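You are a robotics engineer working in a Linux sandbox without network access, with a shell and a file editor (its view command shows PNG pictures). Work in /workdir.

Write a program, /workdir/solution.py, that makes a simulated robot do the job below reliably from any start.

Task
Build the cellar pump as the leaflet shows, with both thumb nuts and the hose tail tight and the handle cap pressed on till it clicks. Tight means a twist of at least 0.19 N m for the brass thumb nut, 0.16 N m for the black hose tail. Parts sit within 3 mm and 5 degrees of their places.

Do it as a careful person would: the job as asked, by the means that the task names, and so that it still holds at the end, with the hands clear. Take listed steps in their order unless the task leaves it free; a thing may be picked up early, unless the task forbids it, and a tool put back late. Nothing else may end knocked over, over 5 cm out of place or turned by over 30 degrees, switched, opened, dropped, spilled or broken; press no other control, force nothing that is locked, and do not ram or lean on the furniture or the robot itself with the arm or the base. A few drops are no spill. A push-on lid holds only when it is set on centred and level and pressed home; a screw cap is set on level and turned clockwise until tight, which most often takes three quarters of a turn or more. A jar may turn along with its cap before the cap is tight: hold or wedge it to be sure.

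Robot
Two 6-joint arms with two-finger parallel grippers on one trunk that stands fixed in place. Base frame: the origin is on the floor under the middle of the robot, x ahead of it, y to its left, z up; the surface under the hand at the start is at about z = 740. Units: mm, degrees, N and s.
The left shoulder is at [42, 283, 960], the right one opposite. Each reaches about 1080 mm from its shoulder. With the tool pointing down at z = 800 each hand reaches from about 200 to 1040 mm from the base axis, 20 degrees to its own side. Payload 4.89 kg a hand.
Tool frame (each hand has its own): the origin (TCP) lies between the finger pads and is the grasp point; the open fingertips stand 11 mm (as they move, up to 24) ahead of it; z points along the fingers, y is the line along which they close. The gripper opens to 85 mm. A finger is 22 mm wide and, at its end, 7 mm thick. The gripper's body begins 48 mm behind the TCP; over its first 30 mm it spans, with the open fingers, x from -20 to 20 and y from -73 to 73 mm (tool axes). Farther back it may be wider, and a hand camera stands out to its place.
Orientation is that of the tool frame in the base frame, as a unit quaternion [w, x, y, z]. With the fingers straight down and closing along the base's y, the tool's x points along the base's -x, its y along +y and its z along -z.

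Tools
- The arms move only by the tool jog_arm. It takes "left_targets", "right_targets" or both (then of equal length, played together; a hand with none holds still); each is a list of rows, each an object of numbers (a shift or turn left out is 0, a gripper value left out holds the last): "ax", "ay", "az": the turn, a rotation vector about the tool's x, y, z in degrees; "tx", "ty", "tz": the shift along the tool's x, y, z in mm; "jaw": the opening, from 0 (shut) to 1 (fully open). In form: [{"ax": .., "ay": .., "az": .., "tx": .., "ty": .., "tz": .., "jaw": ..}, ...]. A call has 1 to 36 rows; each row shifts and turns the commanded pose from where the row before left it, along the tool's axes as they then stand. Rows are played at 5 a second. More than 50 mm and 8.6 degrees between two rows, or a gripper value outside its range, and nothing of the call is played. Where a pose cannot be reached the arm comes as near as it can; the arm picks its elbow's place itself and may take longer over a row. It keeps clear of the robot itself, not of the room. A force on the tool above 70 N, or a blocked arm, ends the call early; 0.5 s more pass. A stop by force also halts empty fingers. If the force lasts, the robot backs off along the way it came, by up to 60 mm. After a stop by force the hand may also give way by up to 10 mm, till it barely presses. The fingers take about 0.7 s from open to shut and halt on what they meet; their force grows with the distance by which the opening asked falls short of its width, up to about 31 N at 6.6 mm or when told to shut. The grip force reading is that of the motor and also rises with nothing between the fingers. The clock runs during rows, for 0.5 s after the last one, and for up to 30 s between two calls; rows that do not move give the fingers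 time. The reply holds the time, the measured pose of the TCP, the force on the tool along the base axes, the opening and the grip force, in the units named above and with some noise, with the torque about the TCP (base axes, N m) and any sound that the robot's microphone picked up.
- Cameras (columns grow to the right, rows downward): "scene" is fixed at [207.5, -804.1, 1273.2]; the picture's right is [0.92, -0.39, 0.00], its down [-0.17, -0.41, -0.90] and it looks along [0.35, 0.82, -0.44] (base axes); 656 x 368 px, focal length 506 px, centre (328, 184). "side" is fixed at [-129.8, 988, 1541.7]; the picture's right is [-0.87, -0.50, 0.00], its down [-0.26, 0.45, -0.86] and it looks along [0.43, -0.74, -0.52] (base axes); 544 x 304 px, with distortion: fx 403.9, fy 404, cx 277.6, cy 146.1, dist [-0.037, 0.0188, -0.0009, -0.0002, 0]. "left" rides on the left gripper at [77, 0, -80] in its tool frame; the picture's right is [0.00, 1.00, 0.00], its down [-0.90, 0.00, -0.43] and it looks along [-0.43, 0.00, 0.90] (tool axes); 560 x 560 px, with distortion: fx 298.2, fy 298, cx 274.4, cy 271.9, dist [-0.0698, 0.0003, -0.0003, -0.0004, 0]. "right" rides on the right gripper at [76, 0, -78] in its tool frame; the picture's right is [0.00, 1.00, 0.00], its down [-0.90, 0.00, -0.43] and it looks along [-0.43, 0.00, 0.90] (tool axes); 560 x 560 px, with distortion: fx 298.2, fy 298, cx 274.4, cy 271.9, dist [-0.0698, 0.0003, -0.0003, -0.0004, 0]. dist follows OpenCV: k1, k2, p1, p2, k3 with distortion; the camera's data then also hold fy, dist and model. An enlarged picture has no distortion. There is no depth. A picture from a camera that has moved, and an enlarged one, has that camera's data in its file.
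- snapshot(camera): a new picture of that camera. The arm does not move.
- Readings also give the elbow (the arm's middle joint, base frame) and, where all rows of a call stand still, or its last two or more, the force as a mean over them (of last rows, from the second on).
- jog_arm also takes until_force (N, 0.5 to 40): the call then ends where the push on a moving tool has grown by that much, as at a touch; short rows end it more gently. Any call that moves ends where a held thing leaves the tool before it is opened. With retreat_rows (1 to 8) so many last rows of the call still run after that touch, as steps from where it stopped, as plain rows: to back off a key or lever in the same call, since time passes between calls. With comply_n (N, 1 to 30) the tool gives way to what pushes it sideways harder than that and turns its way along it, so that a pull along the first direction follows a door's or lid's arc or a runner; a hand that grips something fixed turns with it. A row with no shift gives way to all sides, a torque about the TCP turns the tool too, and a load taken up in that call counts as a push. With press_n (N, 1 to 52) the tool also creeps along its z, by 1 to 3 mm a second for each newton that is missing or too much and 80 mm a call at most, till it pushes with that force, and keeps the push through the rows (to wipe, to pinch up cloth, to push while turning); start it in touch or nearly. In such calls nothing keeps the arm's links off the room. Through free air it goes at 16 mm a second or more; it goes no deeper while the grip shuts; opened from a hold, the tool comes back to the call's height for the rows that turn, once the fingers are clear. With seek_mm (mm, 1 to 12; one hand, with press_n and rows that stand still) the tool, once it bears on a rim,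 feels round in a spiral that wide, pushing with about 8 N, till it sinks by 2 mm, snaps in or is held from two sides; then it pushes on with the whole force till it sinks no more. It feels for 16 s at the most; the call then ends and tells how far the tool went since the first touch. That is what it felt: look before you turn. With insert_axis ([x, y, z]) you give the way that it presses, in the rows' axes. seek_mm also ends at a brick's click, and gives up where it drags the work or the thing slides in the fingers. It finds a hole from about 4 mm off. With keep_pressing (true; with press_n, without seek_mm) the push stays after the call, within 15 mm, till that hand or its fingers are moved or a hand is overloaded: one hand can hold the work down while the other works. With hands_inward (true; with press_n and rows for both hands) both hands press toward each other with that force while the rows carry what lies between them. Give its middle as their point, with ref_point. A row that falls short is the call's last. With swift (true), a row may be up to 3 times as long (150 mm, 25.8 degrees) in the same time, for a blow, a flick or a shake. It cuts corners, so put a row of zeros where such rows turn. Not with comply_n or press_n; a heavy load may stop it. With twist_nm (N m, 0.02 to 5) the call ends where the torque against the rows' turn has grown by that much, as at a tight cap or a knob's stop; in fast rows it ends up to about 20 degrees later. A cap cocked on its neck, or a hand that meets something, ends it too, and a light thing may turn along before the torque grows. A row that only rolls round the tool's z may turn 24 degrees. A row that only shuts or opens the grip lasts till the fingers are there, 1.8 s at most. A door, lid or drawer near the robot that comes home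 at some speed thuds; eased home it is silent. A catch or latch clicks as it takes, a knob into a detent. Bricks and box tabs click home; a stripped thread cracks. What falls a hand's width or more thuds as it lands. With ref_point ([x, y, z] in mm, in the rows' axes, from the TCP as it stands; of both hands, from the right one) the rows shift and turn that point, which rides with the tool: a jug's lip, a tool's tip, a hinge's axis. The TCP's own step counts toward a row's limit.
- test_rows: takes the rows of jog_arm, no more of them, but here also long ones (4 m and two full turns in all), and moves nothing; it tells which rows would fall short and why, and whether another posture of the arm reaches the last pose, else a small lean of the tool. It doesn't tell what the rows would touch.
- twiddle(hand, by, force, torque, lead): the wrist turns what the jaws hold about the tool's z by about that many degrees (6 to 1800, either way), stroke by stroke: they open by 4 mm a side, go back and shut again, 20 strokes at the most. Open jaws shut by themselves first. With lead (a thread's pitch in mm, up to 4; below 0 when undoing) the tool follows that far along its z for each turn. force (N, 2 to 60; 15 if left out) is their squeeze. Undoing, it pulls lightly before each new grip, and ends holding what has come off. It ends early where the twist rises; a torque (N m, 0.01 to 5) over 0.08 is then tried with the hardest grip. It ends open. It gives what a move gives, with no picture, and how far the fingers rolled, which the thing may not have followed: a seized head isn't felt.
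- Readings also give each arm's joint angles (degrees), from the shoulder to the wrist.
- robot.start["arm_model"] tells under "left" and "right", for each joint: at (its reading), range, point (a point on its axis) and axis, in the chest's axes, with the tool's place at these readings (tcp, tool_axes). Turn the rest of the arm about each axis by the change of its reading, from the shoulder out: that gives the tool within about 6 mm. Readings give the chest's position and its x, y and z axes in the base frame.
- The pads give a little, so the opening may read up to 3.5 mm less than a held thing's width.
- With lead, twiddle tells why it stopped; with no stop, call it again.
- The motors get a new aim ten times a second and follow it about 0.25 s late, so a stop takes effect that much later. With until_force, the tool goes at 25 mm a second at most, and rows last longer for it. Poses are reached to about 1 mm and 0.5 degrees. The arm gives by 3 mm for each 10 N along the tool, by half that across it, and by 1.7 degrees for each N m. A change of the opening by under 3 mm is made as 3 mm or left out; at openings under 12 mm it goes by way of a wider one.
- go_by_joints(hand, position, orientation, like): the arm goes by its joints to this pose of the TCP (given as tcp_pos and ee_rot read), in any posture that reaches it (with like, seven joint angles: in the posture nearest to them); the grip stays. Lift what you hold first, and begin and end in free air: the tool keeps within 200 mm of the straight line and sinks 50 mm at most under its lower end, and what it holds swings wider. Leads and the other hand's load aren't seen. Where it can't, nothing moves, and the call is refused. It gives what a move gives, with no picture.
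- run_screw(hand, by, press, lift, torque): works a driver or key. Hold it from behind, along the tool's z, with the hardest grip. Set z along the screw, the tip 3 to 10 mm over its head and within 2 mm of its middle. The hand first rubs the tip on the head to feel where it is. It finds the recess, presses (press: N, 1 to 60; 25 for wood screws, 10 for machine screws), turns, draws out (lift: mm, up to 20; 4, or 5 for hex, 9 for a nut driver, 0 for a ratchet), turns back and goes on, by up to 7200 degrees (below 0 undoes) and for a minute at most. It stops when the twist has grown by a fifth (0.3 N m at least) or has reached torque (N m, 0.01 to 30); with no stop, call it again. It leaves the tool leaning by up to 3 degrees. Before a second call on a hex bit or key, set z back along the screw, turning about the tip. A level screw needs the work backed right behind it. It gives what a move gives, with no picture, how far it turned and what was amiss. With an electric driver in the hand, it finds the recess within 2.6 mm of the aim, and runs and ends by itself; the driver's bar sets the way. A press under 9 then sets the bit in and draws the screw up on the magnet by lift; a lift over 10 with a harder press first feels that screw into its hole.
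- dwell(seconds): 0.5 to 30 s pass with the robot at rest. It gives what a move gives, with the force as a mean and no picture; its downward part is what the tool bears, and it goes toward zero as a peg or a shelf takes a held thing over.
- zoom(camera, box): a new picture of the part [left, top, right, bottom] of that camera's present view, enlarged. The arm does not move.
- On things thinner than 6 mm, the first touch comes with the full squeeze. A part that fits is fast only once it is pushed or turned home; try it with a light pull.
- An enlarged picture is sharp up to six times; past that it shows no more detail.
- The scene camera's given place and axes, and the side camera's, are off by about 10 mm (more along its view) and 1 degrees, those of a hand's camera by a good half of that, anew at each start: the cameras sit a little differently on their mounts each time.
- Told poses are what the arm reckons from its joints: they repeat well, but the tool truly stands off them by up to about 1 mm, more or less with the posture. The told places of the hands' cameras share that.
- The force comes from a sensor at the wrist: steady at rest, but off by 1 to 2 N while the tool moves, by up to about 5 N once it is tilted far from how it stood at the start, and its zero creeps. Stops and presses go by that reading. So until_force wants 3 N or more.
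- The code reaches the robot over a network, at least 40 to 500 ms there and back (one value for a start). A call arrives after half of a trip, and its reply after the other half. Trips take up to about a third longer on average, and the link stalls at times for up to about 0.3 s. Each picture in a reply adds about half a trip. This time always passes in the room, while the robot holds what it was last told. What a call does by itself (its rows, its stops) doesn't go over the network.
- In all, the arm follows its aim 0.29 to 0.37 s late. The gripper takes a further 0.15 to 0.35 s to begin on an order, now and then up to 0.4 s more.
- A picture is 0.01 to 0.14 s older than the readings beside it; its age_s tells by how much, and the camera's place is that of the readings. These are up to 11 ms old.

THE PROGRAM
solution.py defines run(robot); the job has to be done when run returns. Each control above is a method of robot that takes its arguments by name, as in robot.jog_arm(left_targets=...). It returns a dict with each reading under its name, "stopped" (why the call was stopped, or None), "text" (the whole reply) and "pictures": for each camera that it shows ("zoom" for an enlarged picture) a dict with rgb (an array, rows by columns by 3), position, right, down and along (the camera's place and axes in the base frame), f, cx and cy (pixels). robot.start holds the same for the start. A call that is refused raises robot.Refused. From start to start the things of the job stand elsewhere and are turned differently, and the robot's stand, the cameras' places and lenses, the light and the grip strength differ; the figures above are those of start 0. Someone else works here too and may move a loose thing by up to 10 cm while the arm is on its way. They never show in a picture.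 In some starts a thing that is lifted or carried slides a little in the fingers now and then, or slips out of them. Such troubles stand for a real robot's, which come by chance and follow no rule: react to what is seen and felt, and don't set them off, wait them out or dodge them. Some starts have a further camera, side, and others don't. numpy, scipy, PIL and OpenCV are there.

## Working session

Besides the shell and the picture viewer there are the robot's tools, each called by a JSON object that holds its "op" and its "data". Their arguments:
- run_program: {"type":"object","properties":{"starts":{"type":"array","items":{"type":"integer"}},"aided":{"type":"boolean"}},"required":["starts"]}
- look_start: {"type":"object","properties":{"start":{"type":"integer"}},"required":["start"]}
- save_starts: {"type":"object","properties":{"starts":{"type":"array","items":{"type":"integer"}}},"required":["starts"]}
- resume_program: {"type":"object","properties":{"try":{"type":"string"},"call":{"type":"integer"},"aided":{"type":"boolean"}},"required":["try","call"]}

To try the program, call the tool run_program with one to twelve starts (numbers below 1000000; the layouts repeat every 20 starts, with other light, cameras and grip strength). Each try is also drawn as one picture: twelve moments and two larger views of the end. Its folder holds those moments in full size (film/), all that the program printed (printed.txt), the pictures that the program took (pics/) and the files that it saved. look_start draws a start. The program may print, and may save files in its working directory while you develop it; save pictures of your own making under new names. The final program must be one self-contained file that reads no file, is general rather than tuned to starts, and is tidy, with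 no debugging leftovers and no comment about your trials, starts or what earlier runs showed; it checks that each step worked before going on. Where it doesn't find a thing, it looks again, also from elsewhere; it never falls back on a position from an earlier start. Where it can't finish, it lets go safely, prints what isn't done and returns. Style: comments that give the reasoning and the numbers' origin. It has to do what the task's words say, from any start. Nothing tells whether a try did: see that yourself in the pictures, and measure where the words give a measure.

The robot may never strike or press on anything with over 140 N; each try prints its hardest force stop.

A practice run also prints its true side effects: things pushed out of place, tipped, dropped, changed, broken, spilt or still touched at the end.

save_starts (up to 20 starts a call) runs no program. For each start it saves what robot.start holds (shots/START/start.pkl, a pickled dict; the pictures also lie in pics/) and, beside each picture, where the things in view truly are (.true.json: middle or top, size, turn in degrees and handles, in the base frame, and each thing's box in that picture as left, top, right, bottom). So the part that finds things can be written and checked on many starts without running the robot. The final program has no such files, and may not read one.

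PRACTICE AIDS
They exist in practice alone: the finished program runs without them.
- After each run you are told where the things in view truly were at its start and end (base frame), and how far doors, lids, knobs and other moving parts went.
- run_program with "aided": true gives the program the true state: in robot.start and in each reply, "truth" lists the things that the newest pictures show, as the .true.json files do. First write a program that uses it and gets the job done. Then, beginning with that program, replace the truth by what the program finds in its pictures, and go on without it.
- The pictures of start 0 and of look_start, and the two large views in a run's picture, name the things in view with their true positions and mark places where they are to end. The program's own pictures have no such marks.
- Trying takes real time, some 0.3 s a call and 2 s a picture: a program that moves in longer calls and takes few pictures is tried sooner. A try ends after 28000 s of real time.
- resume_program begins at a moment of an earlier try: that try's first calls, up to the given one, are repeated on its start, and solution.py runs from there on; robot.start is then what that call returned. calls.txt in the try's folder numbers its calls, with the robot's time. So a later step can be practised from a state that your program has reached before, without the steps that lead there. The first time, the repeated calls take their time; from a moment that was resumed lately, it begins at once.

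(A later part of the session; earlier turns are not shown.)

```bash
cd /workdir/dev; cat p3_vision.py p4_hand.py
```

```text
# ------------------------------------------------------------------ pictures and model fitting


def gradients(rgb, blur):
    """The products xx, xy and yy of a picture's slopes. The root lifts the faint edges within black parts."""
    smooth = cv2.GaussianBlur(np.sqrt(rgb.astype(np.float32) + 20) * 20, (0, 0), blur)
    gx = cv2.Sobel(smooth, cv2.CV_32F, 1, 0, scale=0.125)
    gy = cv2.Sobel(smooth, cv2.CV_32F, 0, 1, scale=0.125)
    return np.dstack([(gx * gx).mean(2), (gx * gy).mean(2), (gy * gy).mean(2)])


class View:
    """One undistorted picture with its camera's pose (x right, y down, z along the view)."""

    def __init__(self, picture, correction=np.eye(4)):
        self.told = np.eye(4)
        axes = np.column_stack([picture['right'], picture['down'], picture['along']])
        self.told[:3, :3] = Rotation.from_matrix(axes).as_matrix()
        self.told[:3, 3] = picture['position']
        self.camera = self.told @ correction
        # Pixel i covers i to i + 1 in the camera's data; arrays index its middle.
        self.f, self.centre = picture['f'], np.array([picture['cx'], picture['cy']]) - 0.5
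        self.rgb = np.ascontiguousarray(picture['rgb'])
        self.size = np.array(self.rgb.shape[1::-1])
        self.tensor = gradients(self.rgb, 1.0)
        self.grain = float(np.sqrt(np.median(self.tensor[..., 0] + self.tensor[..., 2])))

    @property
    def eye(self):
        return self.camera[:3, 3]

    def pixels(self, points):
        p = place(inv(self.camera), points)
        return self.centre + self.f * p[..., :2] / np.maximum(p[..., 2:], 1e-3)

    def scale(self, point):
        """Pixels to the millimetre at this point."""
        return self.f / place(inv(self.camera), point)[2]

    def shows(self, points, border=3):
        uv = self.pixels(points)
        return ((uv > border) & (uv < self.size - 1 - border)).all(-1)

    def on_plane(self, pixel, z):
        ray = self.camera[:3, :3] @ np.r_[(np.asarray(pixel) - self.centre) / self.f, 1.0]
        return self.eye + ray * (z - self.eye[2]) / ray[2]

    def seen_edges(self, solids, T, step, screens=()):
        """The model's edge points and directions, in its own frame, that this picture can show."""
        eye = place(inv(T), self.eye)
        points, tangents = edges(solids, eye, step)
        keep = self.shows(place(T, points))
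        for others, at in [(solids, T), *screens]:
            local = inv(at) @ T
            keep[keep] = ~hidden(others, place(local, points[keep]), place(local, eye))
        return points[keep], tangents[keep]

    def normals(self, points, tangents):
        along = unit(self.pixels(points + 0.1 * tangents) - self.pixels(points))
        return np.c_[-along[:, 1], along[:, 0]]

    def strength(self, uv, normals):
        """How much more the picture changes across an edge than along it, at these pixels."""
        uv = uv.astype(np.float32)
        xx, xy, yy = np.moveaxis(cv2.remap(self.tensor, uv[..., 0], uv[..., 1], cv2.INTER_LINEAR), -1, 0)
        nx, ny = normals[:, :1], normals[:, 1:]
        across = np.maximum(xx * nx * nx + 2 * xy * nx * ny + yy * ny * ny, 0)
        return np.sqrt(across) - 2 * np.sqrt(np.maximum(xx + yy - across, 0))

    def match(self, points, tangents, sigma):
        """For each model point the offset (px) to the picture's edges within about sigma (px),
        how sure that is (0 to 1), and the change of the offset with the point's place."""
        uv, normals = self.pixels(points), self.normals(points, tangents)
        offsets = np.arange(-np.ceil(3 * sigma + 1), np.ceil(3 * sigma + 1) + 1)
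        s = self.strength(uv[:, None] + normals[:, None] * offsets[:, None], normals)
        left, middle, right = s[:, :-2], s[:, 1:-1], s[:, 2:]
        peak = (middle > left) & (middle >= right) & (middle > 0)
        where = offsets[1:-1] + 0.5 * (left - right) / np.minimum(left - 2 * middle + right, -1e-6)
        where = np.where(peak, where, 0)
        clear = middle ** 2 / (middle ** 2 + (2.5 * self.grain + 0.4) ** 2)
        weight = peak * clear * np.exp(-0.5 * (where / sigma) ** 2)
        p = place(inv(self.camera), points)
        slope = np.c_[normals, -(normals * p[:, :2]).sum(1) / p[:, 2]] * (self.f / p[:, 2:])
        return ((weight * where).sum(1) / (weight.sum(1) + 1e-9), weight.max(1),
                slope @ self.camera[:3, :3].T)


# One picture tells little of a thing's distance and lean, and clutter draws a fit astray. So each
# is held to what the thing can do, in mm along three axes and degrees about them:
LEVEL = ((8, 8, 0.2), (0.1, 0.1, 8))  # slide and turn on what it stands on,
RESTING = ((3, 3, 1), 4)  # also lean a little,
FREE = (2, 3)  # be a little off in any way,
GUIDED = ((0.5, 0.5, 3), (1.5, 1.5, 3))  # stay high on the pump,
PINCHED = ((0.5, 0.4, 2), (0.5, 2, 1))  # slide and swing between the pads (tool axes).


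def fit(solids, T, views, reach, trust, screens=(), axes=np.eye(3)):
    """Moves a model from pose T till its edges lie on those in the views.

    Edges are first sought about `reach` mm round the model's, then ever closer. `trust` tells
    how far (mm, degrees; one number or one for each of the axes) the true pose may be from T, and
    holds what the views leave open.
    Gives the pose and the share of the model's edges that each view bears out."""
    start = T
    root = np.kron(np.eye(2), axes) / np.concatenate([np.broadcast_to(each, 3) for each in trust])
    stiffness = root @ root.T
    sigmas = np.geomspace(reach, 0.2, int(2.5 * np.log(reach / 0.2)) + 2)
    for stage, sigma in enumerate(sigmas):
        if stage % 3 == 0:
            steps = [max(0.6, 3.5 / view.scale(T[:3, 3])) for view in views]
            seen = [view.seen_edges(solids, T, step, screens) for view, step in zip(views, steps)]
            if sum(len(points) for points, _ in seen) < 12:
                return T, [0.0] * len(views)
            middle = np.vstack([points for points, _ in seen]).mean(0)
        for _ in range(3):
            pivot = place(T, middle)
            normal = stiffness.copy()
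            pull = stiffness @ np.r_[place(start, middle) - pivot, rotvec(start @ inv(T))]
            support = []
            for view, step, (points, tangents) in zip(views, steps, seen):
                if len(points) < 6:
                    support.append(0.0)
                    continue
                points, scale = place(T, points), view.scale(pivot)
                offset, sure, slope = view.match(points, tangents @ T[:3, :3].T, max(sigma * scale, 0.9))
                rows = np.c_[slope, np.radians(np.cross(points - pivot, slope))]
                # Each 5 mm of edge counts as one measurement, good to 0.1 mm plus 0.3 px.
                weight = sure * step / 5 / ((0.1 + 0.3 * sigma) * scale + 0.3) ** 2
                normal += rows.T @ (rows * weight[:, None])
                pull += rows.T @ (weight * offset)
                support.append(float(sure.mean()))
            move = np.linalg.solve(normal, pull)
            T = shift(*move[:3]) @ about(pivot, turn(*move[3:])) @ T
    return T, support


# Hue (degrees), saturation, and brightness against the picture's upper quartile, each from and to. They
# are wide, for any light; the wood has hues of 28 to 43 and a saturation of 0.4 at most.
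COLOURS = {'yellow': (40, 70, 0.5, 1, 0.3, 9), 'brass': (28, 100, 0.22, 1, 0.2, 9),
           'red': (335, 375, 0.3, 1, 0.1, 9), 'green': (95, 170, 0.25, 1, 0.2, 9),
           'blue': (205, 240, 0.45, 1, 0.3, 9), 'black': (0, 360, 0, 0.5, 0, 0.65),
           'steel': (0, 360, 0, 0.33, 0.4, 9), 'white': (0, 360, 0, 0.25, 0.8, 9)}


@lru_cache(maxsize=None)
def outline(part, azimuth, elevation):
    """A part's visible edge points and their directions, as seen from afar."""
    eye = part.middle + place(turn(z=azimuth) @ turn(y=-elevation), [450, 0, 0])
    points, tangents = edges(part.solids, eye, max(2.0, part.radius / 8))
    seen = ~hidden(part.solids, points, eye)
    return points[seen], tangents[seen]


class Sketch:
    """A view at about a pixel to the millimetre, as maps of colours and of edges in eight
    directions, over which the outline of a part can be slid. The hand's own fingers are left out."""

    def __init__(self, view, hand):
        self.view, self.shrink = view, min(1.0, 1.1 / view.scale(view.on_plane(view.size / 2, TABLE)))
        rgb = cv2.resize(view.rgb, None, fx=self.shrink, fy=self.shrink, interpolation=cv2.INTER_AREA)
        self.size = np.array(rgb.shape[1::-1])
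        self.open = 1 - self.cover([place(hand.tool, solid.skin(100)) for solid in fingers(round(hand.gap))[1:]])
        self.smooth = cv2.blur(rgb, (2, 2)).astype(np.float32) / 255
        self.hsv = cv2.cvtColor(self.smooth, cv2.COLOR_RGB2HSV)
        self.hsv[..., 2] /= np.percentile(self.hsv[..., 2], 75)
        xx, xy, yy = np.moveaxis(gradients(rgb, 0.8), -1, 0)
        floor = 2 * np.sqrt(np.median(xx + yy)) + 2.5
        maps = []
        for a in np.arange(8) * np.pi / 8:
            across = np.maximum(xx * np.cos(a) ** 2 + xy * np.sin(2 * a) + yy * np.sin(a) ** 2, 0)
            edge = np.maximum(np.sqrt(across) - 1.2 * np.sqrt(np.maximum(xx + yy - across, 0)), 0) ** 2
            maps.append(cv2.GaussianBlur(cv2.dilate(edge / (edge + floor ** 2), np.ones((3, 3))), (0, 0), 1.0))
        # Clutter, which has edges every way, counts for less.
        self.maps = (np.array(maps) - 0.5 * np.mean(maps, axis=0)) * self.open
        self.masks = {}

    def pixels(self, points):
        return (self.view.pixels(points) + 0.5) * self.shrink - 0.5

    def cover(self, clouds):
        """A map that is 1 within the outline of each cloud of points."""
        inside = np.zeros(self.size[::-1], np.uint8)
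        for points in clouds:
            cv2.fillConvexPoly(inside, cv2.convexHull(np.clip(self.pixels(points), -5000, 5000).astype(np.int32)), 1)
        return inside

    def news(self, before, clouds):
        """A copy that keeps only what has changed since an earlier sketch from the same place, and
        what lies at these clouds of points. The two may be 2 px apart, and differ in exposure."""
        old, near = cv2.resize(before.smooth, tuple(self.size)), np.ones((5, 5))
        old *= np.median(self.smooth / (old + 0.01), axis=(0, 1))
        changed = np.maximum(self.smooth - cv2.dilate(old, near), cv2.erode(old, near) - self.smooth).max(2) > 0.06
        keep = cv2.dilate(cv2.medianBlur(changed.astype(np.uint8), 3) | self.cover(clouds), near, iterations=3)
        fresh = copy(self)
        fresh.open, fresh.maps, fresh.masks = self.open * keep, self.maps * keep, {}
        return fresh

    def spread(self, points, steps):
        """Rows and columns of these points when they are shifted by each of the steps, both ways."""
        u, v = np.round(self.pixels(points)).astype(int).T
        return (np.clip(v[:, None, None] + steps[:, None], 0, self.size[1] - 1),
                np.clip(u[:, None, None] + steps, 0, self.size[0] - 1))

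    def mask(self, colour):
        if colour not in self.masks:
            hue0, hue1, sat0, sat1, value0, value1 = COLOURS[colour]
            hue, sat, value = np.moveaxis(self.hsv, -1, 0)
            self.masks[colour] = self.open * (((hue - hue0) % 360 <= hue1 - hue0) & (sat >= sat0) & (sat <= sat1)
                                              & (value >= value0) & (value <= value1)).astype(np.float32)
        return self.masks[colour]

    def area(self, colour, point, reach):
        """How many square mm of this colour show within `reach` of a point."""
        scale = self.view.scale(point) * self.shrink
        (u0, v0), (u1, v1) = (np.maximum(self.pixels(point) + way * reach * scale, 0).astype(int) for way in (-1, 1))
        return self.mask(colour)[v0:v1, u0:u1].sum() / scale ** 2

    def coloured(self, part, T, steps=np.array([0])):
        """From 0.2 to 1, how well the picture has a part's colour where it would be."""
        share = self.mask(part.colour)[self.spread(place(T, part.few), steps)].mean(0)
        return np.minimum(1, 0.2 + share / part.share)

    def slide(self, part, T, reach):
        """Slides a part from pose T by up to `reach` mm, on the level, to where its outline and its
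        colour suit the picture best. Gives a mark for that (up to about 0.6) and the pose."""
        sight = place(inv(T), self.view.eye) - part.middle
        azimuth, elevation = heading(sight), 10 * round(9 - angle(sight, UP) / 10)
        if part.period:
            points, tangents = outline(part, 20 * round(azimuth % part.period / 20), elevation)
            facing = T @ turn(z=azimuth - azimuth % part.period)
        else:
            points, tangents = outline(part, 0, elevation)
            facing = T @ turn(z=azimuth)
        points, middle = place(facing, points), place(T, part.middle)
        normals = self.view.normals(points, tangents @ facing[:3, :3].T)
        directions = np.round(np.arctan2(normals[:, 1], normals[:, 0]) * 8 / np.pi).astype(int) % 8
        scale = self.view.scale(middle) * self.shrink
        steps = np.arange(-round(reach * scale), round(reach * scale) + 1, 2 if reach > 8 else 1)
        marks = (self.maps[(directions[:, None, None], *self.spread(points, steps))].mean(0)
                 * self.coloured(part, T, steps))
        row, column = np.unravel_index(marks.argmax(), marks.shape)
        moved = self.view.on_plane(self.view.pixels(middle) + steps[[column, row]] / self.shrink, middle[2])
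        T = shift(*moved - middle) @ T
        return marks.max() * self.view.shows(place(T, part.few), 0).mean() ** 2, T


def search(part, sketches, spots, poses, free=lambda T: True):
    """The four likeliest poses of a part within 20 mm of these spots, the best first. poses(spot)
    tells how it may lie there, and free(T) whether there is room for it. The second pass takes up
    the best places anew, as the ground there may be higher or lower than at the spots."""
    for reach, distinct in ((20, (25, 360)), (7, (15, 25))):
        found, best = [], []
        for spot in spots:
            showing = [sketch for sketch in sketches if sketch.view.shows(spot, 0)
                       and sketch.area(part.colour, spot, 20 + part.radius / 2) > part.share * part.area / 4]
            if showing:
                found += [sketch.slide(part, T, reach) for T in poses(spot) for sketch in showing]
        for _, T in best_first(found)[:400]:
            if len(best) < 4 and all((np.array(part.apart(T, other)) > distinct).any() for other in best) and free(T):
                best.append(T)
        spots = [place(T, part.middle) for T in best]
    return best
# ------------------------------------------------------------------ one arm with its gripper and camera

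DOWN = turn(y=180)  # fingers straight down, the camera on the side of the robot
ROW_KEYS = ('tx', 'ty', 'tz', 'ax', 'ay', 'az')
STILL = {'tx': 0.0}
GIVE = np.array([0.15, 0.15, 0.3])  # mm that the tool gives for each newton, along its axes
# Joint limits that keep clear of the stretched and the folded elbow, of the wrist's flip and of
# the hand meeting its own forearm.
SOFT_LIMITS = np.array([(-160, 160), (-85, 105), (-1, 1), (10, 152), (0, 200), (20, 160), (-168, 168)])


class Trouble(Exception):
    """Something did not go as planned; the step is taken up again from a new look."""


def opening(gap):
    return {'jaw': float(np.clip(gap / 85, 0, 1))}


def posture(T):
    """A tool pose as place, lean from straight down (two numbers) and turn about its own axis."""
    lean = swing(-UP, T[:3, 2])
    return np.r_[T[:3, 3], rotvec(lean)[:2], heading((inv(lean) @ T @ DOWN)[:3, 0])]


def tool_at(x, y, z, lean_x=0.0, lean_y=0.0, yaw=0.0):
    return shift(x, y, z) @ turn(lean_x, lean_y) @ turn(z=yaw) @ DOWN


class Hand:
    def __init__(self, robot, side):
        self.robot, self.side = robot, side
        self.sign = 1 if side == 'left' else -1
        self.read(robot.start)
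        model = robot.start['arm_model'][side]
        self.zero, self.pivots, self.axes = (np.array(model[k], float) for k in ('at', 'point', 'axis'))
        self.pivots += robot.start['chest position']
        self.zero_tool = self.aim = self.tool
        ranges = np.array(model['range'], float)
        self.limits = np.maximum(SOFT_LIMITS[:, 0], ranges[:, 0]), np.minimum(SOFT_LIMITS[:, 1], ranges[:, 1])
        self.lens = robot.start['pictures'][side]
        self.mount = inv(self.tool) @ View(self.lens).told
        self.correction = np.eye(4)  # from the camera's told pose to its true one
        self.clicked = False  # whether a click was heard while this hand moved

    def read(self, reply):
        w, *xyz = reply[f'{self.side}_ee_rot']
        self.tool = shift(*reply[f'{self.side}_tcp_pos'])
        self.tool[:3, :3] = Rotation.from_quat([*xyz, w]).as_matrix()
        self.joints = np.array(reply[f'{self.side}_joint angles'], float)
        self.force = np.array(reply[f'{self.side}_ft_force'], float)
        self.torque = np.array(reply[f'{self.side}_ft_torque'], float)
        self.gap = float(reply[f'{self.side}_finger_gap'])
        self.squeeze = float(reply[f'{self.side}_gripper_force'])
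        return reply

    # ---- kinematics

    def chain(self, joints):
        """The tool's pose, and a point on each joint's axis and its direction."""
        T, pivots, axes = np.eye(4), [], []
        for pivot, axis, change in zip(self.pivots, self.axes, joints - self.zero):
            pivots.append(place(T, pivot))
            axes.append(T[:3, :3] @ axis)
            step = turn(*axis * change)
            step[:3, 3] = pivot - step[:3, :3] @ pivot
            T = T @ step
        return T @ self.zero_tool, np.array(pivots), np.array(axes)

    def bones(self, joints):
        """Points along the middle of the forearm, the wrist and the gripper."""
        T, pivots, _ = self.chain(joints)
        corners = [*pivots[3:], T[:3, 3]]
        return np.vstack([np.linspace(a, b, 8) for a, b in zip(corners, corners[1:])])

    def solve(self, goal, joints):
        """The joint angles for a pose near to that of the given ones; None if there are none."""
        for _ in range(12):
            T, pivots, axes = self.chain(joints)
            spin = cv2.Rodrigues(goal[:3, :3] @ T[:3, :3].T)[0].ravel()
            error = np.r_[goal[:3, 3] - T[:3, 3], 200 * spin]
            if norm(error) < 2:
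                return joints
            J = np.c_[np.cross(axes, T[:3, 3] - pivots), 200 * axes].T
            change = np.degrees(J.T @ np.linalg.solve(J @ J.T + 25 * np.eye(6), error))
            joints = joints + change * min(1.0, 25 / np.abs(change).max())
        return None

    def line(self, start, joints, goal):
        """A straight way from start to goal, as (first posture, last posture, last joints), turning
        whichever way round the wrist allows; None if the arm cannot follow it."""
        a, b = posture(start), posture(goal)
        short = wrap(b[5] - a[5])
        slack = np.minimum(self.limits[0], joints - 1), np.maximum(self.limits[1], joints + 1)
        for yaw in (short, short - np.copysign(360, short)):
            b[5], q = a[5] + yaw, joints
            count = 1 + int(max(norm((b - a)[:3]) / 90, norm((b - a)[3:5]) / 15, abs(yaw) / 45))
            for u in np.arange(1, count + 1) / count:
                q = self.solve(tool_at(*a + (b - a) * u), q)
                if q is None or (q < slack[0]).any() or (q > slack[1]).any():
                    break
            else:
                return a, b.copy(), q
        return None

    def reach(self, goal):
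        """The joint angles at a pose, coming from where the arm stood at first; None if out of reach."""
        way = self.line(self.zero_tool, self.zero, goal)
        return None if way is None else way[2]

    # ---- moving

    def jog(self, rows, **options):
        reply = self.robot.jog_arm(**{f'{self.side}_targets': rows}, **options)
        self.follow(rows, reply)
        return reply

    def follow(self, rows, reply):
        """Keeps track of the commanded pose, on which the next rows build. The arm comes to rest
        up to 0.5 mm off it, so one reading tells it only roughly."""
        self.read(reply)
        self.clicked |= any(sound in str(reply.get('heard')) for sound in ('snap', 'click'))
        start = self.aim
        for row in rows:
            step = [row.get(key, 0.0) for key in ROW_KEYS]
            self.aim = self.aim @ shift(*step[:3]) @ turn(*step[3:])
        relaxed = self.tool @ shift(*-GIVE * (self.force @ self.tool[:3, :3]) * (norm(self.force) > 3))
        off = inv(self.aim) @ relaxed
        lost = reply['stopped'] or norm(off[:3, 3]) > 2 or norm(rotvec(off)) > 1
        far = norm(self.aim[:3, 3] - start[:3, 3]) > 100
        self.aim = relaxed if lost else (self.aim @ shift(*off[:3, 3] * (0.8 if far else 0.3))
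                                         @ turn(*rotvec(off) * 0.3))

    def rows_through(self, poses, start=None):
        steps = [inv(a) @ b for a, b in zip([self.aim if start is None else start, *poses], poses)]
        return [dict(zip(ROW_KEYS, map(float, np.r_[step[:3, 3], rotvec(step)]))) for step in steps]

    def glide(self, stops, speed=1.0):
        """A pose for each row of a way through free air: straight from stop to stop, easing in and
        out, at up to 80 mm and 18 degrees a row."""
        poses, at, joints = [], self.aim, self.joints
        for stop in stops:
            way = self.line(at, joints, stop)
            if way is None:
                raise Trouble(f'the {self.side} arm cannot reach a pose')
            a, b, joints = way
            length = max(norm((b - a)[:3]) / 80, (norm((b - a)[3:5]) + abs(b[5] - a[5])) / 18) / speed
            pace, at = np.array([0.25]), stop
            while pace.sum() < length:
                row = np.arange(len(pace) + 1)
                pace = np.minimum(1, 0.25 + 0.35 * np.minimum(row, row[::-1]))
            poses += [tool_at(*a + (b - a) * u) for u in np.cumsum(pace) / pace.sum()]
        return poses

    def go(self, *stops, speed=1.0, gap=None):
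        """Moves through the stops; the fingers take this opening on the way."""
        play({self: self.glide(stops, speed)}, gap)

    def settle(self, goal, within=0.6):
        """Goes to the goal, and again till the readings have it close enough across the tool."""
        for _ in range(4):
            if norm((inv(goal) @ self.tool)[:3, 3] * [1, 1, 0.4]) < within and norm(rotvec(inv(goal) @ self.tool)) < 0.5:
                break
            self.go(goal)

    def feel(self, force, *legs):
        """Moves along legs, each a goal and the mm to a row, till the push has grown by `force`.
        Tells whether it has. A stop takes 0.35 s, in which 1.5 mm a row add 9 N."""
        poses, start = [], self.aim
        for goal, step in legs:
            rest = inv(start) @ goal
            count = 1 + int(max(norm(rest[:3, 3]) / step, norm(rotvec(rest)) / 4))
            poses += [start @ shift(*rest[:3, 3] * u) @ turn(*rotvec(rest) * u)
                      for u in np.arange(1, count + 1) / count]
            start = goal
        return any(self.jog(self.rows_through(poses[first:first + 35]) + [STILL], until_force=force)['stopped']
                   for first in range(0, len(poses), 35))

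    def jaws(self, gap, *stops):
        """Opens or shuts the fingers, and when they are there goes through the stops."""
        self.jog([opening(gap), *self.rows_through(self.glide(stops, 0.4)), STILL])

    def holds(self, width):
        """Whether there is a thing this wide between the fingers; even the soft seal takes 1 N."""
        return abs(self.gap - width) < 3.8 and self.squeeze > 0.45

    # ---- looking

    def camera_over(self, point, away, lean_x=0.0, lean_y=0.0, yaw=0.0, inward=0.0):
        """The tool pose from which the camera sees the point `away` mm off: straight along the
        tool, or by `inward` degrees toward the fingers."""
        sight = place(turn(y=-inward), UP * away)
        return tool_at(*point, lean_x, lean_y, yaw) @ shift(*-self.mount[:3, 3] - sight)

    def eye(self, tool=None):
        return ((self.tool if tool is None else tool) @ self.mount @ self.correction)[:3, 3]

    def look(self, points, border=8.0):
        """An enlarged picture of the room round these points."""
        p = place(inv(self.tool @ self.mount @ self.correction), np.atleast_2d(points))
        depth = np.maximum(p[:, 2:], 20)
        xy = np.clip(p[:, :2] / depth, -1.2, 1.2)
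        bent = xy * (1 + self.lens['dist'][0] * (xy * xy).sum(1, keepdims=True))
        uv = [self.lens['cx'], self.lens['cy']] + self.lens['f'] * bent
        side = min(self.lens['rgb'].shape[:2])
        # Past six times an enlarged picture shows no more.
        half = np.clip(np.ptp(uv, axis=0).max() / 2 + border * self.lens['f'] / depth.mean(),
                       side / 11, side / 2)
        middle = np.clip((uv.min(0) + uv.max(0)) / 2, half, side - half)
        return self.picture([int(round(c)) for c in (*middle - half, *middle + half)])

    def picture(self, frame):
        return View(self.robot.zoom(camera=self.side, box=frame)['pictures']['zoom'], self.correction)


def play(ways, gap=None):
    """Plays the poses of one hand or of both together, 35 rows to a call."""
    longest = max(map(len, ways.values()))
    for first in range(0, longest, 35):
        count = min(35, longest - first) + 1
        rows = {hand: (hand.rows_through(poses[first:first + 35]) + [STILL] * count)[:count]
                for hand, poses in ways.items()}
        for hand in ways if gap else ():
            rows[hand][count // 3] = {**rows[hand][count // 3], **opening(gap)}
        robot = next(iter(ways)).robot
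        reply = robot.jog_arm(swift=True, **{f'{hand.side}_targets': rows[hand] for hand in ways})
        for hand in ways:
            hand.follow(rows[hand], reply)
        if reply['stopped']:
            raise Trouble(f"an arm was stopped: {reply['stopped']}")
```

```bash
cd /workdir/dev; cat p5_bench.py
```

```text
# ------------------------------------------------------------------ the leaflet's steps

# A model in the right place has half of its edges or more borne out, one in a wrong place a quarter.
SURE, LIKELY, FAINT = 0.5, 0.33, 0.2


class Piece:
    """One step of the leaflet: a part, where it belongs, how it is held for that, and where it is."""

    def __init__(self, part, seat, entry, tip, width, bears=0.0, guide=None, spins=range(0, 360, 15),
                 size=None, twist=None, pitch=None, wrench=None):
        self.part, self.name = part, part.name
        self.seat = shift(*seat)  # its place in the foot's frame
        self.entry = entry  # how far above that it first meets the pump
        self.bears = bears  # and how far above that it stops sliding on
        self.tip, self.width = tip, width  # the fingertips' height on it, and its width there
        self.size = size or width  # its width there when the fingers do not squeeze it
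        self.guide = guide  # the piece that guides it, if that is not the foot
        self.spins = spins  # the ways round in which the fingers may take it
        self.twist, self.pitch = twist, pitch  # if it is screwed on: N m that make it tight, mm a turn
        self.wrench = wrench or (tip, self.size)  # where the fingers take it to turn it
        self.play = bears + 5 if twist else 0.0  # how far above its seat it may be let go
        self.rest = None  # its pose while no hand has it; None while that is not known
        self.hand = self.grasp = None  # the hand that has it, and its pose in that tool's frame
        self.span = None  # the fingers' opening when they had shut on it
        self.last_seen = None  # where it was let go or went missing
        self.misses = []  # where it was sought from close by in vain
        self.fitted = self.done = False  # whether it is on the pump, and its step finished

    @property
    def pose(self):
        return self.hand.tool @ self.grasp if self.hand else self.rest

    @property
    def shape(self):
        return SQUEEZED_SEAL if self.hand and self.part is SEAL else self.part

    def points(self):
        return place(self.pose, self.shape.skin)

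    def opened(self, width):
        """The opening with which the fingers come round it for a grip this wide: 8 mm to spare on each side."""
        return round(min(85, width + self.size - self.width + 16))

    def release(self):
        self.last_seen = place(self.pose, self.part.middle)
        self.rest, self.hand = self.pose, None

    def lose(self):
        self.release()
        self.rest, self.fitted = None, False


def leaflet():
    """Steps 2 to 11; the foot of step 1 stands ready. Each seat is the top of what carries it.
    The first nut comes up twice: it is tightened after the second."""
    strainer = Piece(STRAINER, (0, 0, 10), 25, 5, 58)
    casing = Piece(CASING, (0, 0, 30), 48, 5, 72, spins=(48, 132, 228, 312))
    shaft = Piece(SHAFT, (0, 0, 14), 20, 46, 6)
    impeller = Piece(IMPELLER, (0, 0, 34), 46, 24, 19.8, guide=shaft)
    seal = Piece(SEAL, (0, 0, 49), 31, -0.5, SEAL_SQUEEZE, 5.0, casing, size=59)
    motor = Piece(MOTOR, (0, 0, 57), 23, 54, 55.8)
    nuts = [Piece(NUT, (x, 0, 63), 15, 5, 25.6, 5.9, twist=0.19, pitch=1.0) for x in (-STUD, STUD)]
    poppet = Piece(POPPET, (0, -OUTLET, 62), 12, 17.5, 9.8, guide=casing)
    tail = Piece(TAIL, (0, -OUTLET, 60), 31, 36, 20.5, 7.5, casing, twist=0.16, pitch=2.5, wrench=(9, 39))
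    cap = Piece(CAP, (0, 0, 137), 9, 18, 8, 1.0, motor, spins=(0, 180))
    return [strainer, casing, shaft, impeller, seal, motor, *nuts, nuts[0], poppet, tail, cap]


# ------------------------------------------------------------------ moving about the bench


class Bench:
    """Knows where everything is, and moves the hands clear of it."""

    def __init__(self, robot):
        self.robot = robot
        self.hands = [Hand(robot, 'right'), Hand(robot, 'left')]
        self.steps = leaflet()
        self.pieces = list(dict.fromkeys(self.steps))
        self.foot = None

    def other(self, hand):
        return self.hands[hand is self.hands[0]]

    def held(self, hand):
        return next((piece for piece in self.pieces if piece.hand is hand), None)

    def clicked(self):
        return any(hand.clicked for hand in self.hands)

    def standing(self, skip=()):
        """The pieces that have been found and are in no hand."""
        return [piece for piece in self.pieces
                if piece.rest is not None and not piece.hand and piece not in skip]

    def loose(self):
        return [piece for piece in self.pieces if not piece.fitted and not piece.hand]

    def ceiling(self):
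        """The height that is clear of the loose parts, wherever someone may have moved them."""
        return self.foot[2, 3] + 14 + max([SHAFT_BLOCK.high] + [piece.part.height for piece in self.loose()])

    def room(self, points, skip=(), most=30.0):
        """The least distance from these points to anything on the bench."""
        local = place(inv(self.foot), points)
        least = min(most, distance(BENCH, local).min())
        low = local[:, 2] < 30 + most
        if low.any():
            least = min(least, distance(FIXTURES, local[low]).min())
        for part, T in [(FOOT, self.foot)] + [(piece.part, piece.rest) for piece in self.standing(skip)]:
            near = norm(points - place(T, part.middle), axis=1) < part.radius + least
            if near.any():
                least = min(least, distance(part.solids, place(inv(T), points[near])).min())
        return float(least)

    def way(self, hand, goal, gap=None):
        """The stops of the lowest way to the goal that crosses the bench above the ceiling and
        keeps 18 mm from everything, or as much as its ends do. None if there is none."""
        piece, start = self.held(hand), hand.tool
        points = gripper_skin(round(hand.gap))
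        if piece:
            points = np.vstack([points, place(piece.grasp, piece.shape.skin)])
        elif gap:
            points = np.vstack([points[::2], gripper_skin(round(gap))[::2]])
        ends = [(T[:3, 3], self.room(place(T, points))) for T in (start, goal)]
        ceiling = self.ceiling() - 3

        def free(T):
            at, swept = T[:3, 3], place(T, points)
            if swept[:, 2].min() < ceiling and min(norm((at - end)[:2]) for end, _ in ends) > 15:
                return False
            return self.room(swept, most=19) >= min(18, *(room - 2 + 0.5 * norm((at - end)[:2]) for end, room in ends))

        low, top = sorted((start[2, 3], goal[2, 3]))
        for height in (low, *np.arange(low + 20, top, 30), *(top + np.arange(0, 240, 30))):
            stops = [shift(z=height - T[2, 3]) @ T for T in (start, goal) if height > T[2, 3] + 1] + [goal]
            at, joints = start, hand.joints
            for stop in stops:
                line = hand.line(at, joints, stop)
                if line is None:
                    break
                a, b, joints = line
                count = 1 + int(norm((b - a)[:3]) / 15 + norm((b - a)[3:]) / 10)
                if not all(free(tool_at(*a + (b - a) * u)) for u in np.arange(1, count + 1) / count):
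                    break
                at = stop
            else:
                return stops
        return None

    def move(self, hand, goal, gap=None):
        """Takes a hand to a pose, by way of its parking place if need be, opening it to `gap`."""
        stops = self.way(hand, goal, gap)
        if stops is None and self.way(hand, self.parking(hand)):
            self.move(hand, self.parking(hand))
            stops = self.way(hand, goal, gap)
        if stops is None:
            raise Trouble(f'there is no free way for the {hand.side} hand')
        hand.go(*stops, speed=0.6 if self.held(hand) else 1.0, gap=gap)

    def parking(self, hand):
        return tool_at(500, 0.5 * self.foot[1, 3] + hand.sign * 500, self.foot[2, 3] + 280)

    def park(self, hand):
        if norm(hand.tool - self.parking(hand)) > 10:
            self.move(hand, self.parking(hand))

    def travel(self, hand, goal, gap=None):
        """Takes one hand to a pose, with the other out of its way."""
        self.park(self.other(hand))
        self.move(hand, goal, gap)

    # ---- measuring

    def screens(self, skip=()):
        """Everything but the foot that may hide a thing, as (solids, pose)."""
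        return ([(piece.shape.solids, piece.pose) for piece in self.pieces
                 if piece.pose is not None and piece not in skip]
                + [(fingers(round(hand.gap)), hand.tool) for hand in self.hands]
                + [(FIXTURES[1:], self.foot)])

    def others(self, piece):
        """The foot, the shaft's block and all other pieces that stand on the bench, as solids."""
        return ([Placed(FOOT.solids + [SHAFT_BLOCK] * (piece.part is not SHAFT), self.foot)]
                + [Placed(other.part.solids, other.rest) for other in self.standing([piece])])

    def measure(self, piece, at, views, reach, trust):
        """Fits a piece near a pose. Gives how well the best view bears it out, and its pose."""
        screens = self.screens([piece]) + [(FOOT.solids, self.foot)]
        shape, axes = (piece.shape, piece.hand.tool[:3, :3]) if trust is PINCHED else (piece.part, np.eye(3))
        T, support = fit(shape.solids, at, views, reach, trust, screens, axes)
        log('    measure', piece.name, (inv(self.foot) @ T)[:3, 3], rotvec(inv(self.foot) @ swing(UP, T[:3, 2]) @ self.foot)[:2], wrap(heading(T[:3, 0]) - heading(self.foot[:3, 0])), np.array(support))
        return max(support), piece.part.alike(T, at)

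    def measure_held(self, piece, views, offset=np.eye(4)):
        """Finds how the piece sits in the fingers now: it may have slid or swung between the pads.
        `offset` takes this arm's poses to those of the views."""
        tool = offset @ piece.hand.tool
        before = tool @ piece.grasp
        support, T = self.measure(piece, before, views, 2.0, PINCHED)
        if support < SURE or piece.part.apart(T, before)[0] > 2:
            pads = place(tool, UP * (tip_depth(piece.hand.gap) - 10))
            slides = [shift(z=-down) @ about(pads, turn(*tool[:3, 1] * tilt))
                      for down in (-4, 0, 4, 8, 13) for tilt in (0, -8, 8, -18, 18)]
            better, other = best_of(self.measure(piece, slide @ before, views, 2.5, PINCHED) for slide in slides)
            if better > support + 0.1:
                support, T = self.measure(piece, other, views, 1.5, PINCHED)
        log('  held', piece.name, support, (inv(before) @ T)[:3, 3], rotvec(inv(before) @ T))
        if support < LIKELY:
            raise Trouble(f'the {piece.name} is not seen in the fingers')
        piece.grasp = inv(tool) @ T

    def seated(self, piece, T, higher=0.0):
        """Whether a pose is on the seat, or up to so many mm over it. The task allows 3 mm and
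        5 degrees; half a mm and a degree of that are kept for the error of the pictures."""
        seat = self.foot @ piece.seat
        off, turned = piece.part.apart(T, shift(z=np.clip(T[2, 3] - seat[2, 3], 0, higher)) @ seat)
        return off < 2.5 and turned < 4

    def sits(self, piece, views, least):
        """The pose of a piece if the views show it on its seat, or on its thread, and bear that
        out well enough; else None. It is also sought higher up, where it may have stuck."""
        seat = piece.part.alike(self.foot @ piece.seat, piece.pose)
        fits = [self.measure(piece, shift(z=higher) @ seat, views, 2.0, GUIDED)
                for higher in np.arange(0, max(8, piece.play + 1), 3.5)]
        # Long straight edges fit at any height, so a pose off the seat has to fit clearly better.
        _, support, T = best_of((support + 0.1 * self.seated(piece, T, piece.play), support, T) for support, T in fits)
        log('  sits', piece.name, support, (inv(seat) @ T)[:3, 3], rotvec(inv(seat) @ T))
        return T if support > least and self.seated(piece, T, piece.play) else None

    def calibrate(self, hand):
        """Finds how the camera truly sits on the hand, from the foot seen in six postures."""
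        seen, middle = [], UP * 25
        for away, lean_x, lean_y, yaw in ((330, 0, 0, 0), (260, 0, -28, 0), (260, -28 * hand.sign, 0, 0),
                                          (230, 0, 0, -75), (230, 0, 0, 75), (230, 0, 0, 0)):
            goal = hand.camera_over(place(self.foot, middle), away, lean_x, lean_y, yaw)
            if hand.reach(goal) is None:
                continue
            self.travel(hand, goal)
            view = hand.look(place(self.foot, FOOT.skin), 20)
            own = [(fingers(round(hand.gap)), hand.tool)]
            _, T = Sketch(view, hand).slide(FOOT, self.foot, 20)
            T, _ = fit(FOOT.solids, T, [view], 5.0, (8.0, 2.0), own)
            T, (support,) = fit(FOOT.solids, T, [view], 1.5, (8.0, 2.0), own)
            log('calibrate', hand.side, T[:3, 3], rotvec(T), support)
            if support > LIKELY:
                seen.append((view.told, inv(view.camera) @ T))
        if len(seen) < 4:
            raise Trouble('the foot was not seen well enough')

        def unpack(x):
            return shift(*x[:3]) @ turn(*x[3:6]), shift(*x[6:9]) @ self.foot @ turn(*x[9:])

        def misfit(x, felt):
            # The arm's own errors are about 0.3 mm and 0.1 degrees, the mount's 5 mm and 0.5.
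            correction, foot = unpack(x)
            poses = [told @ correction @ relative for told, relative in seen]
            return np.concatenate([np.r_[(place(T, middle) - place(foot, middle)) / 0.3,
                                         rotvec(T @ inv(foot)) / 0.1] for T in poses]
                                  + [x[:3] / 5, x[3:6] / 0.5, (foot[2, 3] - np.array(felt)) / 0.05])

        def solve(*felt):
            best = least_squares(misfit, np.zeros(12), loss='soft_l1', f_scale=2.0, args=(felt,))
            hand.correction, foot = unpack(best.x)
            self.foot = shift(*foot[:3, 3]) @ turn(z=heading(foot[:3, 0]))
            log('  correction', best.x[:6], 'foot', foot[:3, 3], rotvec(foot), 'cost', best.cost)

        # The pictures leave the height open by 2 mm; a light touch on the foot's bush settles it.
        solve()
        touch = tool_at(*place(self.foot, UP * ON_BUSH), yaw=heading(self.foot[:3, 0]))
        self.move(hand, shift(z=70) @ touch)
        hand.jaws(0, shift(z=10) @ touch)
        if not hand.feel(4, (shift(z=-7) @ touch, 0.8)):
            raise Trouble('the foot was not felt where it was seen')
        log('  touch', hand.tool[:3, 3], hand.force)
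        solve(hand.tool[2, 3] - ON_BUSH)
        hand.go(shift(z=90) @ touch)

    def pump(self, skip=()):
        """The pump as built so far, in the foot's frame."""
        return FOOT.solids + [Placed(piece.part.solids, inv(self.foot) @ piece.rest)
                              for piece in self.standing(skip) if piece.fitted]

    def watch(self, hand, points):
        """Brings the other hand to where its camera sees these points from the side, as near to
        square to this hand's view as the pump and the fingers allow. Gives the hands that see."""
        helper, middle = self.other(hand), points.mean(0)
        own, bones = heading(hand.eye() - middle), hand.bones(hand.joints)
        solids = [Placed(self.pump(), self.foot), Placed(fingers(round(hand.gap)), hand.tool)]
        choices = []
        for side in helper.sign * np.arange(50, 151, 20):
            lean = 30 * unit(np.cross(UP, turn(z=side)[:3, 0]))
            goal = helper.camera_over(middle, 330, *lean[:2], side - 180, 30)
            joints = helper.reach(goal)
            if joints is not None and norm(helper.bones(joints)[:, None] - bones, axis=2).min() > 150:
                shown = 1 - hidden(solids, points, helper.eye(goal)).mean()
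                choices.append((shown * (0.3 + abs(np.sin(np.radians(side - own)))), goal))
        for _, goal in best_first(choices):
            stops = self.way(helper, goal, 85)
            if stops:
                helper.go(*stops, gap=85)
                return [hand, helper]
        return [hand]

    def survey(self, hands, piece):
        """Pictures of the pump and of a piece at it. An arm's reckoning is off by up to a millimetre,
        so each camera is then shifted till it has the pump where it is known to stand. Gives the
        views and the shift of the first."""
        corners = place(self.foot, [(x, y, z) for x in (-80, 80) for y in (-45, 45) for z in (0, 40)])
        screens = self.screens([other for other in self.pieces if other.fitted and other is not piece])
        views, shifts = [], []
        for hand in hands:
            view = hand.look(np.vstack([piece.points(), corners]), 3)
            # The nest lets the foot turn by two degrees.
            T, (support,) = fit(self.pump([piece]), self.foot, [view], 2.5, (1.5, (0.05, 0.05, 1.5)), screens)
            log('    survey', hand.side, (inv(self.foot) @ T)[:3, 3], rotvec(inv(self.foot) @ T), support)
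            shifts.append(self.foot @ inv(T) if support > LIKELY else np.eye(4))
            view.camera = shifts[-1] @ view.camera
            views.append(view)
        return views, shifts[0]

    def check(self, piece, hands, least):
        """Whether a piece that no hand holds is seen on its seat; if in doubt, it looks from the side too."""
        for _ in range(2):
            T = self.sits(piece, self.survey(hands, piece)[0], least)
            if T is not None:
                piece.rest, piece.fitted = T, True
                return True
            if len(hands) < 2:
                hands = self.watch(hands[0], place(piece.rest, piece.part.few))
        return False
```

```bash
cd /workdir/dev; cat p6_find.py p7_screw.py
```

```text
# ------------------------------------------------------------------ finding the parts

# Shifts (x, y) of the place from which the bench is looked over, for when a thing is not found.
OUTLOOKS = ((0, 0), (-130, 0), (60, -190), (60, 190))


class Finder(Bench):
    """Finds the foot and the loose parts in pictures from the hands."""

    def __init__(self, robot):
        super().__init__(robot)
        self.first_look, self.laid_out = [], {}  # the first pictures of the parts, and where each was in them

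    def overview(self, x, y):
        """Four pictures of the bench, from both hands high over either side of this place.
        Together they span about 450 mm ahead and 1100 across."""
        play({hand: hand.glide([shift(z=max(2, TABLE + 260 - hand.tool[2, 3])) @ hand.tool,
                                tool_at(x, y + 240 * hand.sign, TABLE + 390)]) for hand in self.hands}, 85)
        return [Sketch(hand.picture([left, 10, left + 320, 330]), hand) for hand in self.hands for left in (10, 230)]

    def find_foot(self):
        def level(spot):
            return [shift(*spot[:2], TABLE + BOARD) @ turn(z=spin) for spin in range(0, 180, 10)]

        spots = np.array([(x, y, TABLE + 30) for x in range(320, 961, 40) for y in range(-400, 401, 40)])
        for dx, dy in OUTLOOKS:
            sketches = self.overview(620 + dx, dy)
            found = []
            for T in search(FOOT, sketches, spots, level):
                for sketch in sketches:
                    if sketch.view.shows(place(T, FOOT.few)).all():
                        fitted, (support,) = fit(FOOT.solids, T, [sketch.view], 6.0, (10.0, (1, 1, 8)))
                        ends = [fitted, fitted @ turn(z=180)]
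                        arrows = [sketch.area('yellow', place(end, ARROW), 10) for end in ends]
                        log('  foot', fitted[:3, 3], rotvec(fitted), support, arrows)
                        if support > LIKELY and max(arrows) > 20 + 2 * min(arrows):
                            found.append((support, ends[int(np.argmax(arrows))]))
            if found:
                _, T = best_of(found)
                self.foot = shift(*T[:3, 3]) @ turn(z=heading(T[:3, 0]))
                return
        raise Trouble('the pump foot was not found')

    def resting(self, part, spot, anyhow):
        """The poses in which a part may rest at a spot: as laid out, or fallen anyhow."""
        local = place(inv(self.foot), spot) * [1, 1, 0]
        spins = np.arange(0, part.period or 1, 10)
        turns = [turn(z=spin) for spin in spins]
        # Near the board's edge a part may lean outward, with one side on the bench.
        outward = local - np.clip(local, [-310, -80, 0], [310, 160, 0])
        if 0 < norm(outward) < 90:
            turns += [turn(*tilt * unit(np.cross(UP, outward))) @ each for tilt in (11, 22) for each in turns]
        # The tail, the poppet and the shaft stand on little, and are as likely to lie.
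        if anyhow or part in (TAIL, POPPET):
            turns += [turn(y=180) @ turn(z=spin) for spin in spins if part not in REVERSIBLE]
            turns += [turn(z=way) @ turn(y=tilt) @ turn(z=spin) for way in range(0, 360, 15)
                      for tilt in ((90,) if part is SHAFT else (72, 90, 108)) for spin in range(0, part.period or 1, 90)]
        # What has fallen may also have come to rest on the pump.
        lifts = (0, 30, 60) if anyhow and distance(FOOT.solids, local) < 25 else (0,)
        poses = []
        for each in turns:
            T = shift(*local) @ each @ shift(*-part.middle)
            points = place(T, part.few)
            sunk = (ground(points, FIXTURES if part is SEAL else FIXTURES[:1]) - points[:, 2]).max()
            poses += [self.foot @ shift(z=sunk + lift) @ T for lift in lifts]
        return poses

    def judge(self, piece, T, sketches):
        """Fits a loose piece near a pose. Gives a mark for its edges and its colour, and the pose."""
        # A few edges that peep out from behind another thing would match anything.
        points, others = place(T, piece.part.few), self.others(piece)
        sketches = [sketch for sketch in sketches if sketch.view.shows(points).mean() > 0.85
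                    and hidden(others, points, sketch.view.eye).mean() < 0.65]
        if not sketches:
            return 0.0, T
        views = [sketch.view for sketch in sketches]
        support, T = self.measure(piece, T, views, 3.0, LEVEL)
        better, leaning = self.measure(piece, T, views, 2.0, RESTING)
        if better > support + 0.03:
            support, T = better, leaning
        if piece.part in REVERSIBLE and T[2, 2] < 0:
            T = piece.part.flipped(T)
        # Upside down is the less likely where the pictures leave it open.
        return (support * max(sketch.coloured(piece.part, T).item() for sketch in sketches)
                * (0.85 if T[2, 2] < -0.7 else 1)), T

    def leaning(self, piece, T, tilt, sketches):
        """The best mark and pose for a piece that is tipped from pose T by so many degrees, any way."""
        part, slid = piece.part, []
        for way in range(0, 360, 45):
            tipped = about(place(T, part.middle), turn(*tilt * turn(z=way)[:3, 0])) @ T
            tipped = shift(z=place(T, part.few)[:, 2].min() - place(tipped, part.few)[:, 2].min()) @ tipped
            slid += [sketch.slide(part, tipped, 8) for sketch in sketches]
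        return best_of(self.judge(piece, pose, sketches) for _, pose in best_first(slid)[:3])

    def find(self, piece, sketches, spots, anyhow, guesses=(), misses=()):
        """Seeks a loose piece at the guessed poses and round these spots, and counts less what is
        near a place where it has been missed. Gives the best mark and pose."""
        part, others = piece.part, self.others(piece) + [Placed(BENCH[1:], self.foot)]

        def free(T):
            return (distance(others, place(T, part.few)) < 1).mean() < 0.25

        def weighed(mark, T):
            return mark * 0.7 ** sum(norm(place(T, part.middle) - miss) < 20 for miss in misses), T

        poses = search(part, sketches, spots, lambda spot: self.resting(part, spot, anyhow), free)
        best = best_of([(0.0, None), *(weighed(*self.judge(piece, T, sketches)) for T in (*guesses, *poses))])
        for tilt in (16, 8) if anyhow else ():  # what has fallen may lean on something
            if 0.1 < best[0] < SURE:
                best = best_of([best, weighed(*self.leaning(piece, best[1], tilt, sketches))])
        if best[1] is not None and part in (POPPET, NUT, SEAL):  # their two ends look much alike
            best = best_of([best, weighed(*self.judge(piece, part.flipped(best[1]), sketches))])
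        log('  find', piece.name, best[0], None if best[1] is None else (place(inv(self.foot) @ best[1], part.middle), round(angle(best[1][:3, 2], UP))))
        return best

    def find_again(self, piece, sketches, thorough):
        """Seeks a loose piece as laid out, or near where it was; if thorough, then anyhow and anywhere."""
        spots = place(self.foot, [(x, y, 15) for x in range(-600, 601, 40) for y in range(-400, 201, 40)])
        homes = [self.foot @ SHAFT_HOME] if piece.part is SHAFT else []
        if piece.last_seen is None:
            if homes:  # white and thin, it shows well only from close by, where it is checked
                return homes[0]
            stages = [(spots[distance(self.others(piece), spots) > piece.part.radius - 40], False, []), (spots, True, [])]
        else:
            # Someone may have moved it by 100 mm; what fell may have rolled, or be on its seat.
            # The pump has the colours of many parts, so it comes last.
            near = norm((spots - piece.last_seen)[:, :2], axis=1) < 200
            apart = distance(FOOT.solids, place(inv(self.foot), spots) * [1, 1, 0]) >= 25
            seats = [shift(z=higher) @ self.foot @ piece.seat for higher in np.arange(0, piece.bears + 2, 3)]
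            stages = [(spots[near & apart], True, seats + homes), (spots[~near & apart], True, []), (spots[~apart], True, [])]
        best = FAINT, None
        for stage in stages if thorough else stages[:1]:
            best = best_of([best, self.find(piece, sketches, *stage, piece.misses)])
            if best[0] > LIKELY:
                break
        return best[1]

    def look_round(self, wanted):
        """Looks the bench over, also from elsewhere, till the wanted piece is found. The others are
        checked too, the large ones first, as they hide and resemble small ones. What has gone
        missing is sought where the bench has changed since the first look."""
        for dx, dy in OUTLOOKS:
            sketches = self.overview(self.foot[0, 3] + 15 + dx, self.foot[1, 3] + dy)
            loose = sorted(self.loose(), key=lambda piece: -piece.part.area)
            for piece in loose:
                if (piece.rest is not None and piece.part is not SHAFT
                        and any(sketch.view.shows(piece.points()).all() for sketch in sketches)
                        and self.judge(piece, piece.rest, sketches)[0] < FAINT):
                    piece.lose()
            for piece in (piece for piece in loose if piece.rest is None):
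                telling = sketches
                if piece in self.laid_out and (dx, dy) == OUTLOOKS[0]:
                    own = [points for other, points in self.laid_out.items() if other.part is piece.part]
                    telling = [sketch.news(before, own) for sketch, before in zip(sketches, self.first_look)]
                piece.rest = self.find_again(piece, telling, piece is wanted)
            if not self.first_look:
                self.first_look, self.laid_out = sketches, {piece: piece.points() for piece in self.standing()}
            if wanted.rest is not None:
                return
        raise Trouble(f'the {wanted.name} was not found')
# ------------------------------------------------------------------ screwing by hand


class Screwing:
    """A hand that turns a piece on its thread, stroke by stroke, as the motor beside it leaves
    the fingers only 40 degrees either way from broadside."""

    STROKE = 77.0  # three swift rows

    def __init__(self, hand, piece, broadside):
        self.hand, self.piece = hand, piece
        self.tip, self.width = piece.wrench
        self.lead = piece.pitch * self.STROKE / 360  # the mm that a stroke takes it down
        self.first = broadside + self.STROKE / 2  # the tool's yaw where a stroke begins
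        self.base = piece.rest[:3, 3].copy()  # the middle of its underside, as this arm reckons
        self.left = None  # the mm of thread that are left
        self.idle = []  # the twist sensor's readings while nothing resists

    def pose(self, share, higher=0.0):
        """The tool's pose at this share of a stroke; it sinks with the thread."""
        height = self.tip + tip_depth(self.width) + higher - share * self.lead
        return tool_at(*self.base + UP * height, yaw=self.first - share * self.STROKE)

    def above(self):
        return self.pose(0.5, self.piece.part.height - self.tip + 25)

    def in_reach(self):
        return all(self.hand.reach(T) is not None for T in (self.pose(0), self.pose(1), self.above()))

    def place(self, base, left):
        """Takes in what a picture shows. Once the fingers have felt the axis, they know it better."""
        self.base, self.left = np.r_[self.base[:2] if self.idle else base[:2], base[2]], left

    def strokes_left(self):
        """How many brisk strokes the thread has room for. In one too many the fingers only slip."""
        return int(self.left / self.lead)

    def sink(self, share):
        sunk = np.clip(self.left + 0.5, 0, share * self.lead)
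        self.base[2] -= sunk
        self.left -= sunk

    def centre(self):
        """Shifts the axis toward where the fingers feel no push from the side."""
        across = self.hand.tool[:3, 1]
        self.base += across * (self.hand.force @ across) * GIVE[1] * 0.6

    def come_down(self):
        if self.hand.feel(6, (self.pose(0.5, 20), 8), (self.pose(0.5), 4)) and self.hand.tool[2, 3] > self.pose(0.5, 2)[2, 3]:
            raise Trouble(f'the fingers met something on their way to the {self.piece.name}')
        self.idle.append(self.hand.torque[2])

    def new_grip(self, start):
        """The rows that open the fingers, swing them back and shut them. A row that does nothing
        but open or shut lasts till they are there, so they never drag the piece back."""
        share = wrap(self.first - posture(start)[5]) / self.STROKE
        back = [self.pose(each) for each in np.linspace(share, 0, 4 if share < 1.002 else 5)[1:]]
        return [opening(self.width + 6), *self.hand.rows_through(back, start), opening(0)]

    def play(self, rows):
        reply = self.hand.jog(rows + [STILL], swift=True)
        if reply['stopped']:
            raise Trouble(f"the {self.piece.name} could not be turned: {reply['stopped']}")
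        if not self.hand.holds(self.width):
            raise Trouble(f'the {self.piece.name} is not between the fingers')
        self.centre()

    def spin(self, strokes):
        """Brisk strokes, three to a call."""
        for first in range(0, strokes, 3):
            rows, at = [], self.hand.aim
            for _ in range(min(3, strokes - first)):
                turning = [self.pose(share) for share in (1 / 3, 2 / 3, 1)]
                rows += self.new_grip(at) + self.hand.rows_through(turning, self.pose(0))
                self.sink(1)
                at = turning[-1]
            self.play(rows)
            self.idle.append(self.hand.torque[2])
            log('  spun', self.hand.tool[:3, 3], self.hand.force, self.hand.torque[2], self.hand.gap)

    def stroke(self, twist):
        """One slow stroke from a new grip; tells whether the twist reached so many N m."""
        hand = self.hand
        self.play(self.new_grip(hand.aim) + [STILL])
        held = hand.torque[2] - np.median(self.idle)
        rows = hand.rows_through([self.pose(share) for share in np.arange(1, 13) / 12])
        stopped = hand.jog(rows + [STILL], twist_nm=float(max(0.08, twist - held)))['stopped']
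        self.sink(wrap(self.first - posture(hand.tool)[5]) / self.STROKE)
        log('  stroke', twist, 'held', held, 'done', wrap(self.first - posture(hand.tool)[5]), 'now', hand.torque[2] - np.median(self.idle), hand.force, hand.gap, bool(stopped))
        return bool(stopped) and 'torque' in stopped

    def draw_up(self, twist):
        """From a new grip, turns on by 5 degrees at a time till the twist at rest is so many N m,
        or for one stroke where the fingers slip before that. Gives the greatest twist."""
        self.play(self.new_grip(self.hand.aim) + [STILL])
        twists = []
        for share in np.arange(1, 16) / 15:
            self.play(self.hand.rows_through([self.pose(share)]) + [STILL] * 2)
            twists.append(self.hand.torque[2] - np.median(self.idle))
            if twists[-1] > twist:
                break
        self.sink(share)
        log('  drawn up', np.array(twists), self.hand.force)
        return max(twists)

    def tighten(self):
        """Turns on till the twist is that asked and twice the sensor's noise. After such a stop
        the hand springs back and may undo the piece a little, so it is then drawn up with more."""
        tight = self.piece.twist
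        if not any(self.stroke(tight + 0.03) and self.draw_up(tight + 0.08) > tight + 0.02 for _ in range(16)):
            raise Trouble(f'the {self.piece.name} does not get tight')

    def let_go(self):
        self.hand.jaws(self.width + 8, self.pose(0.5), self.above())
```

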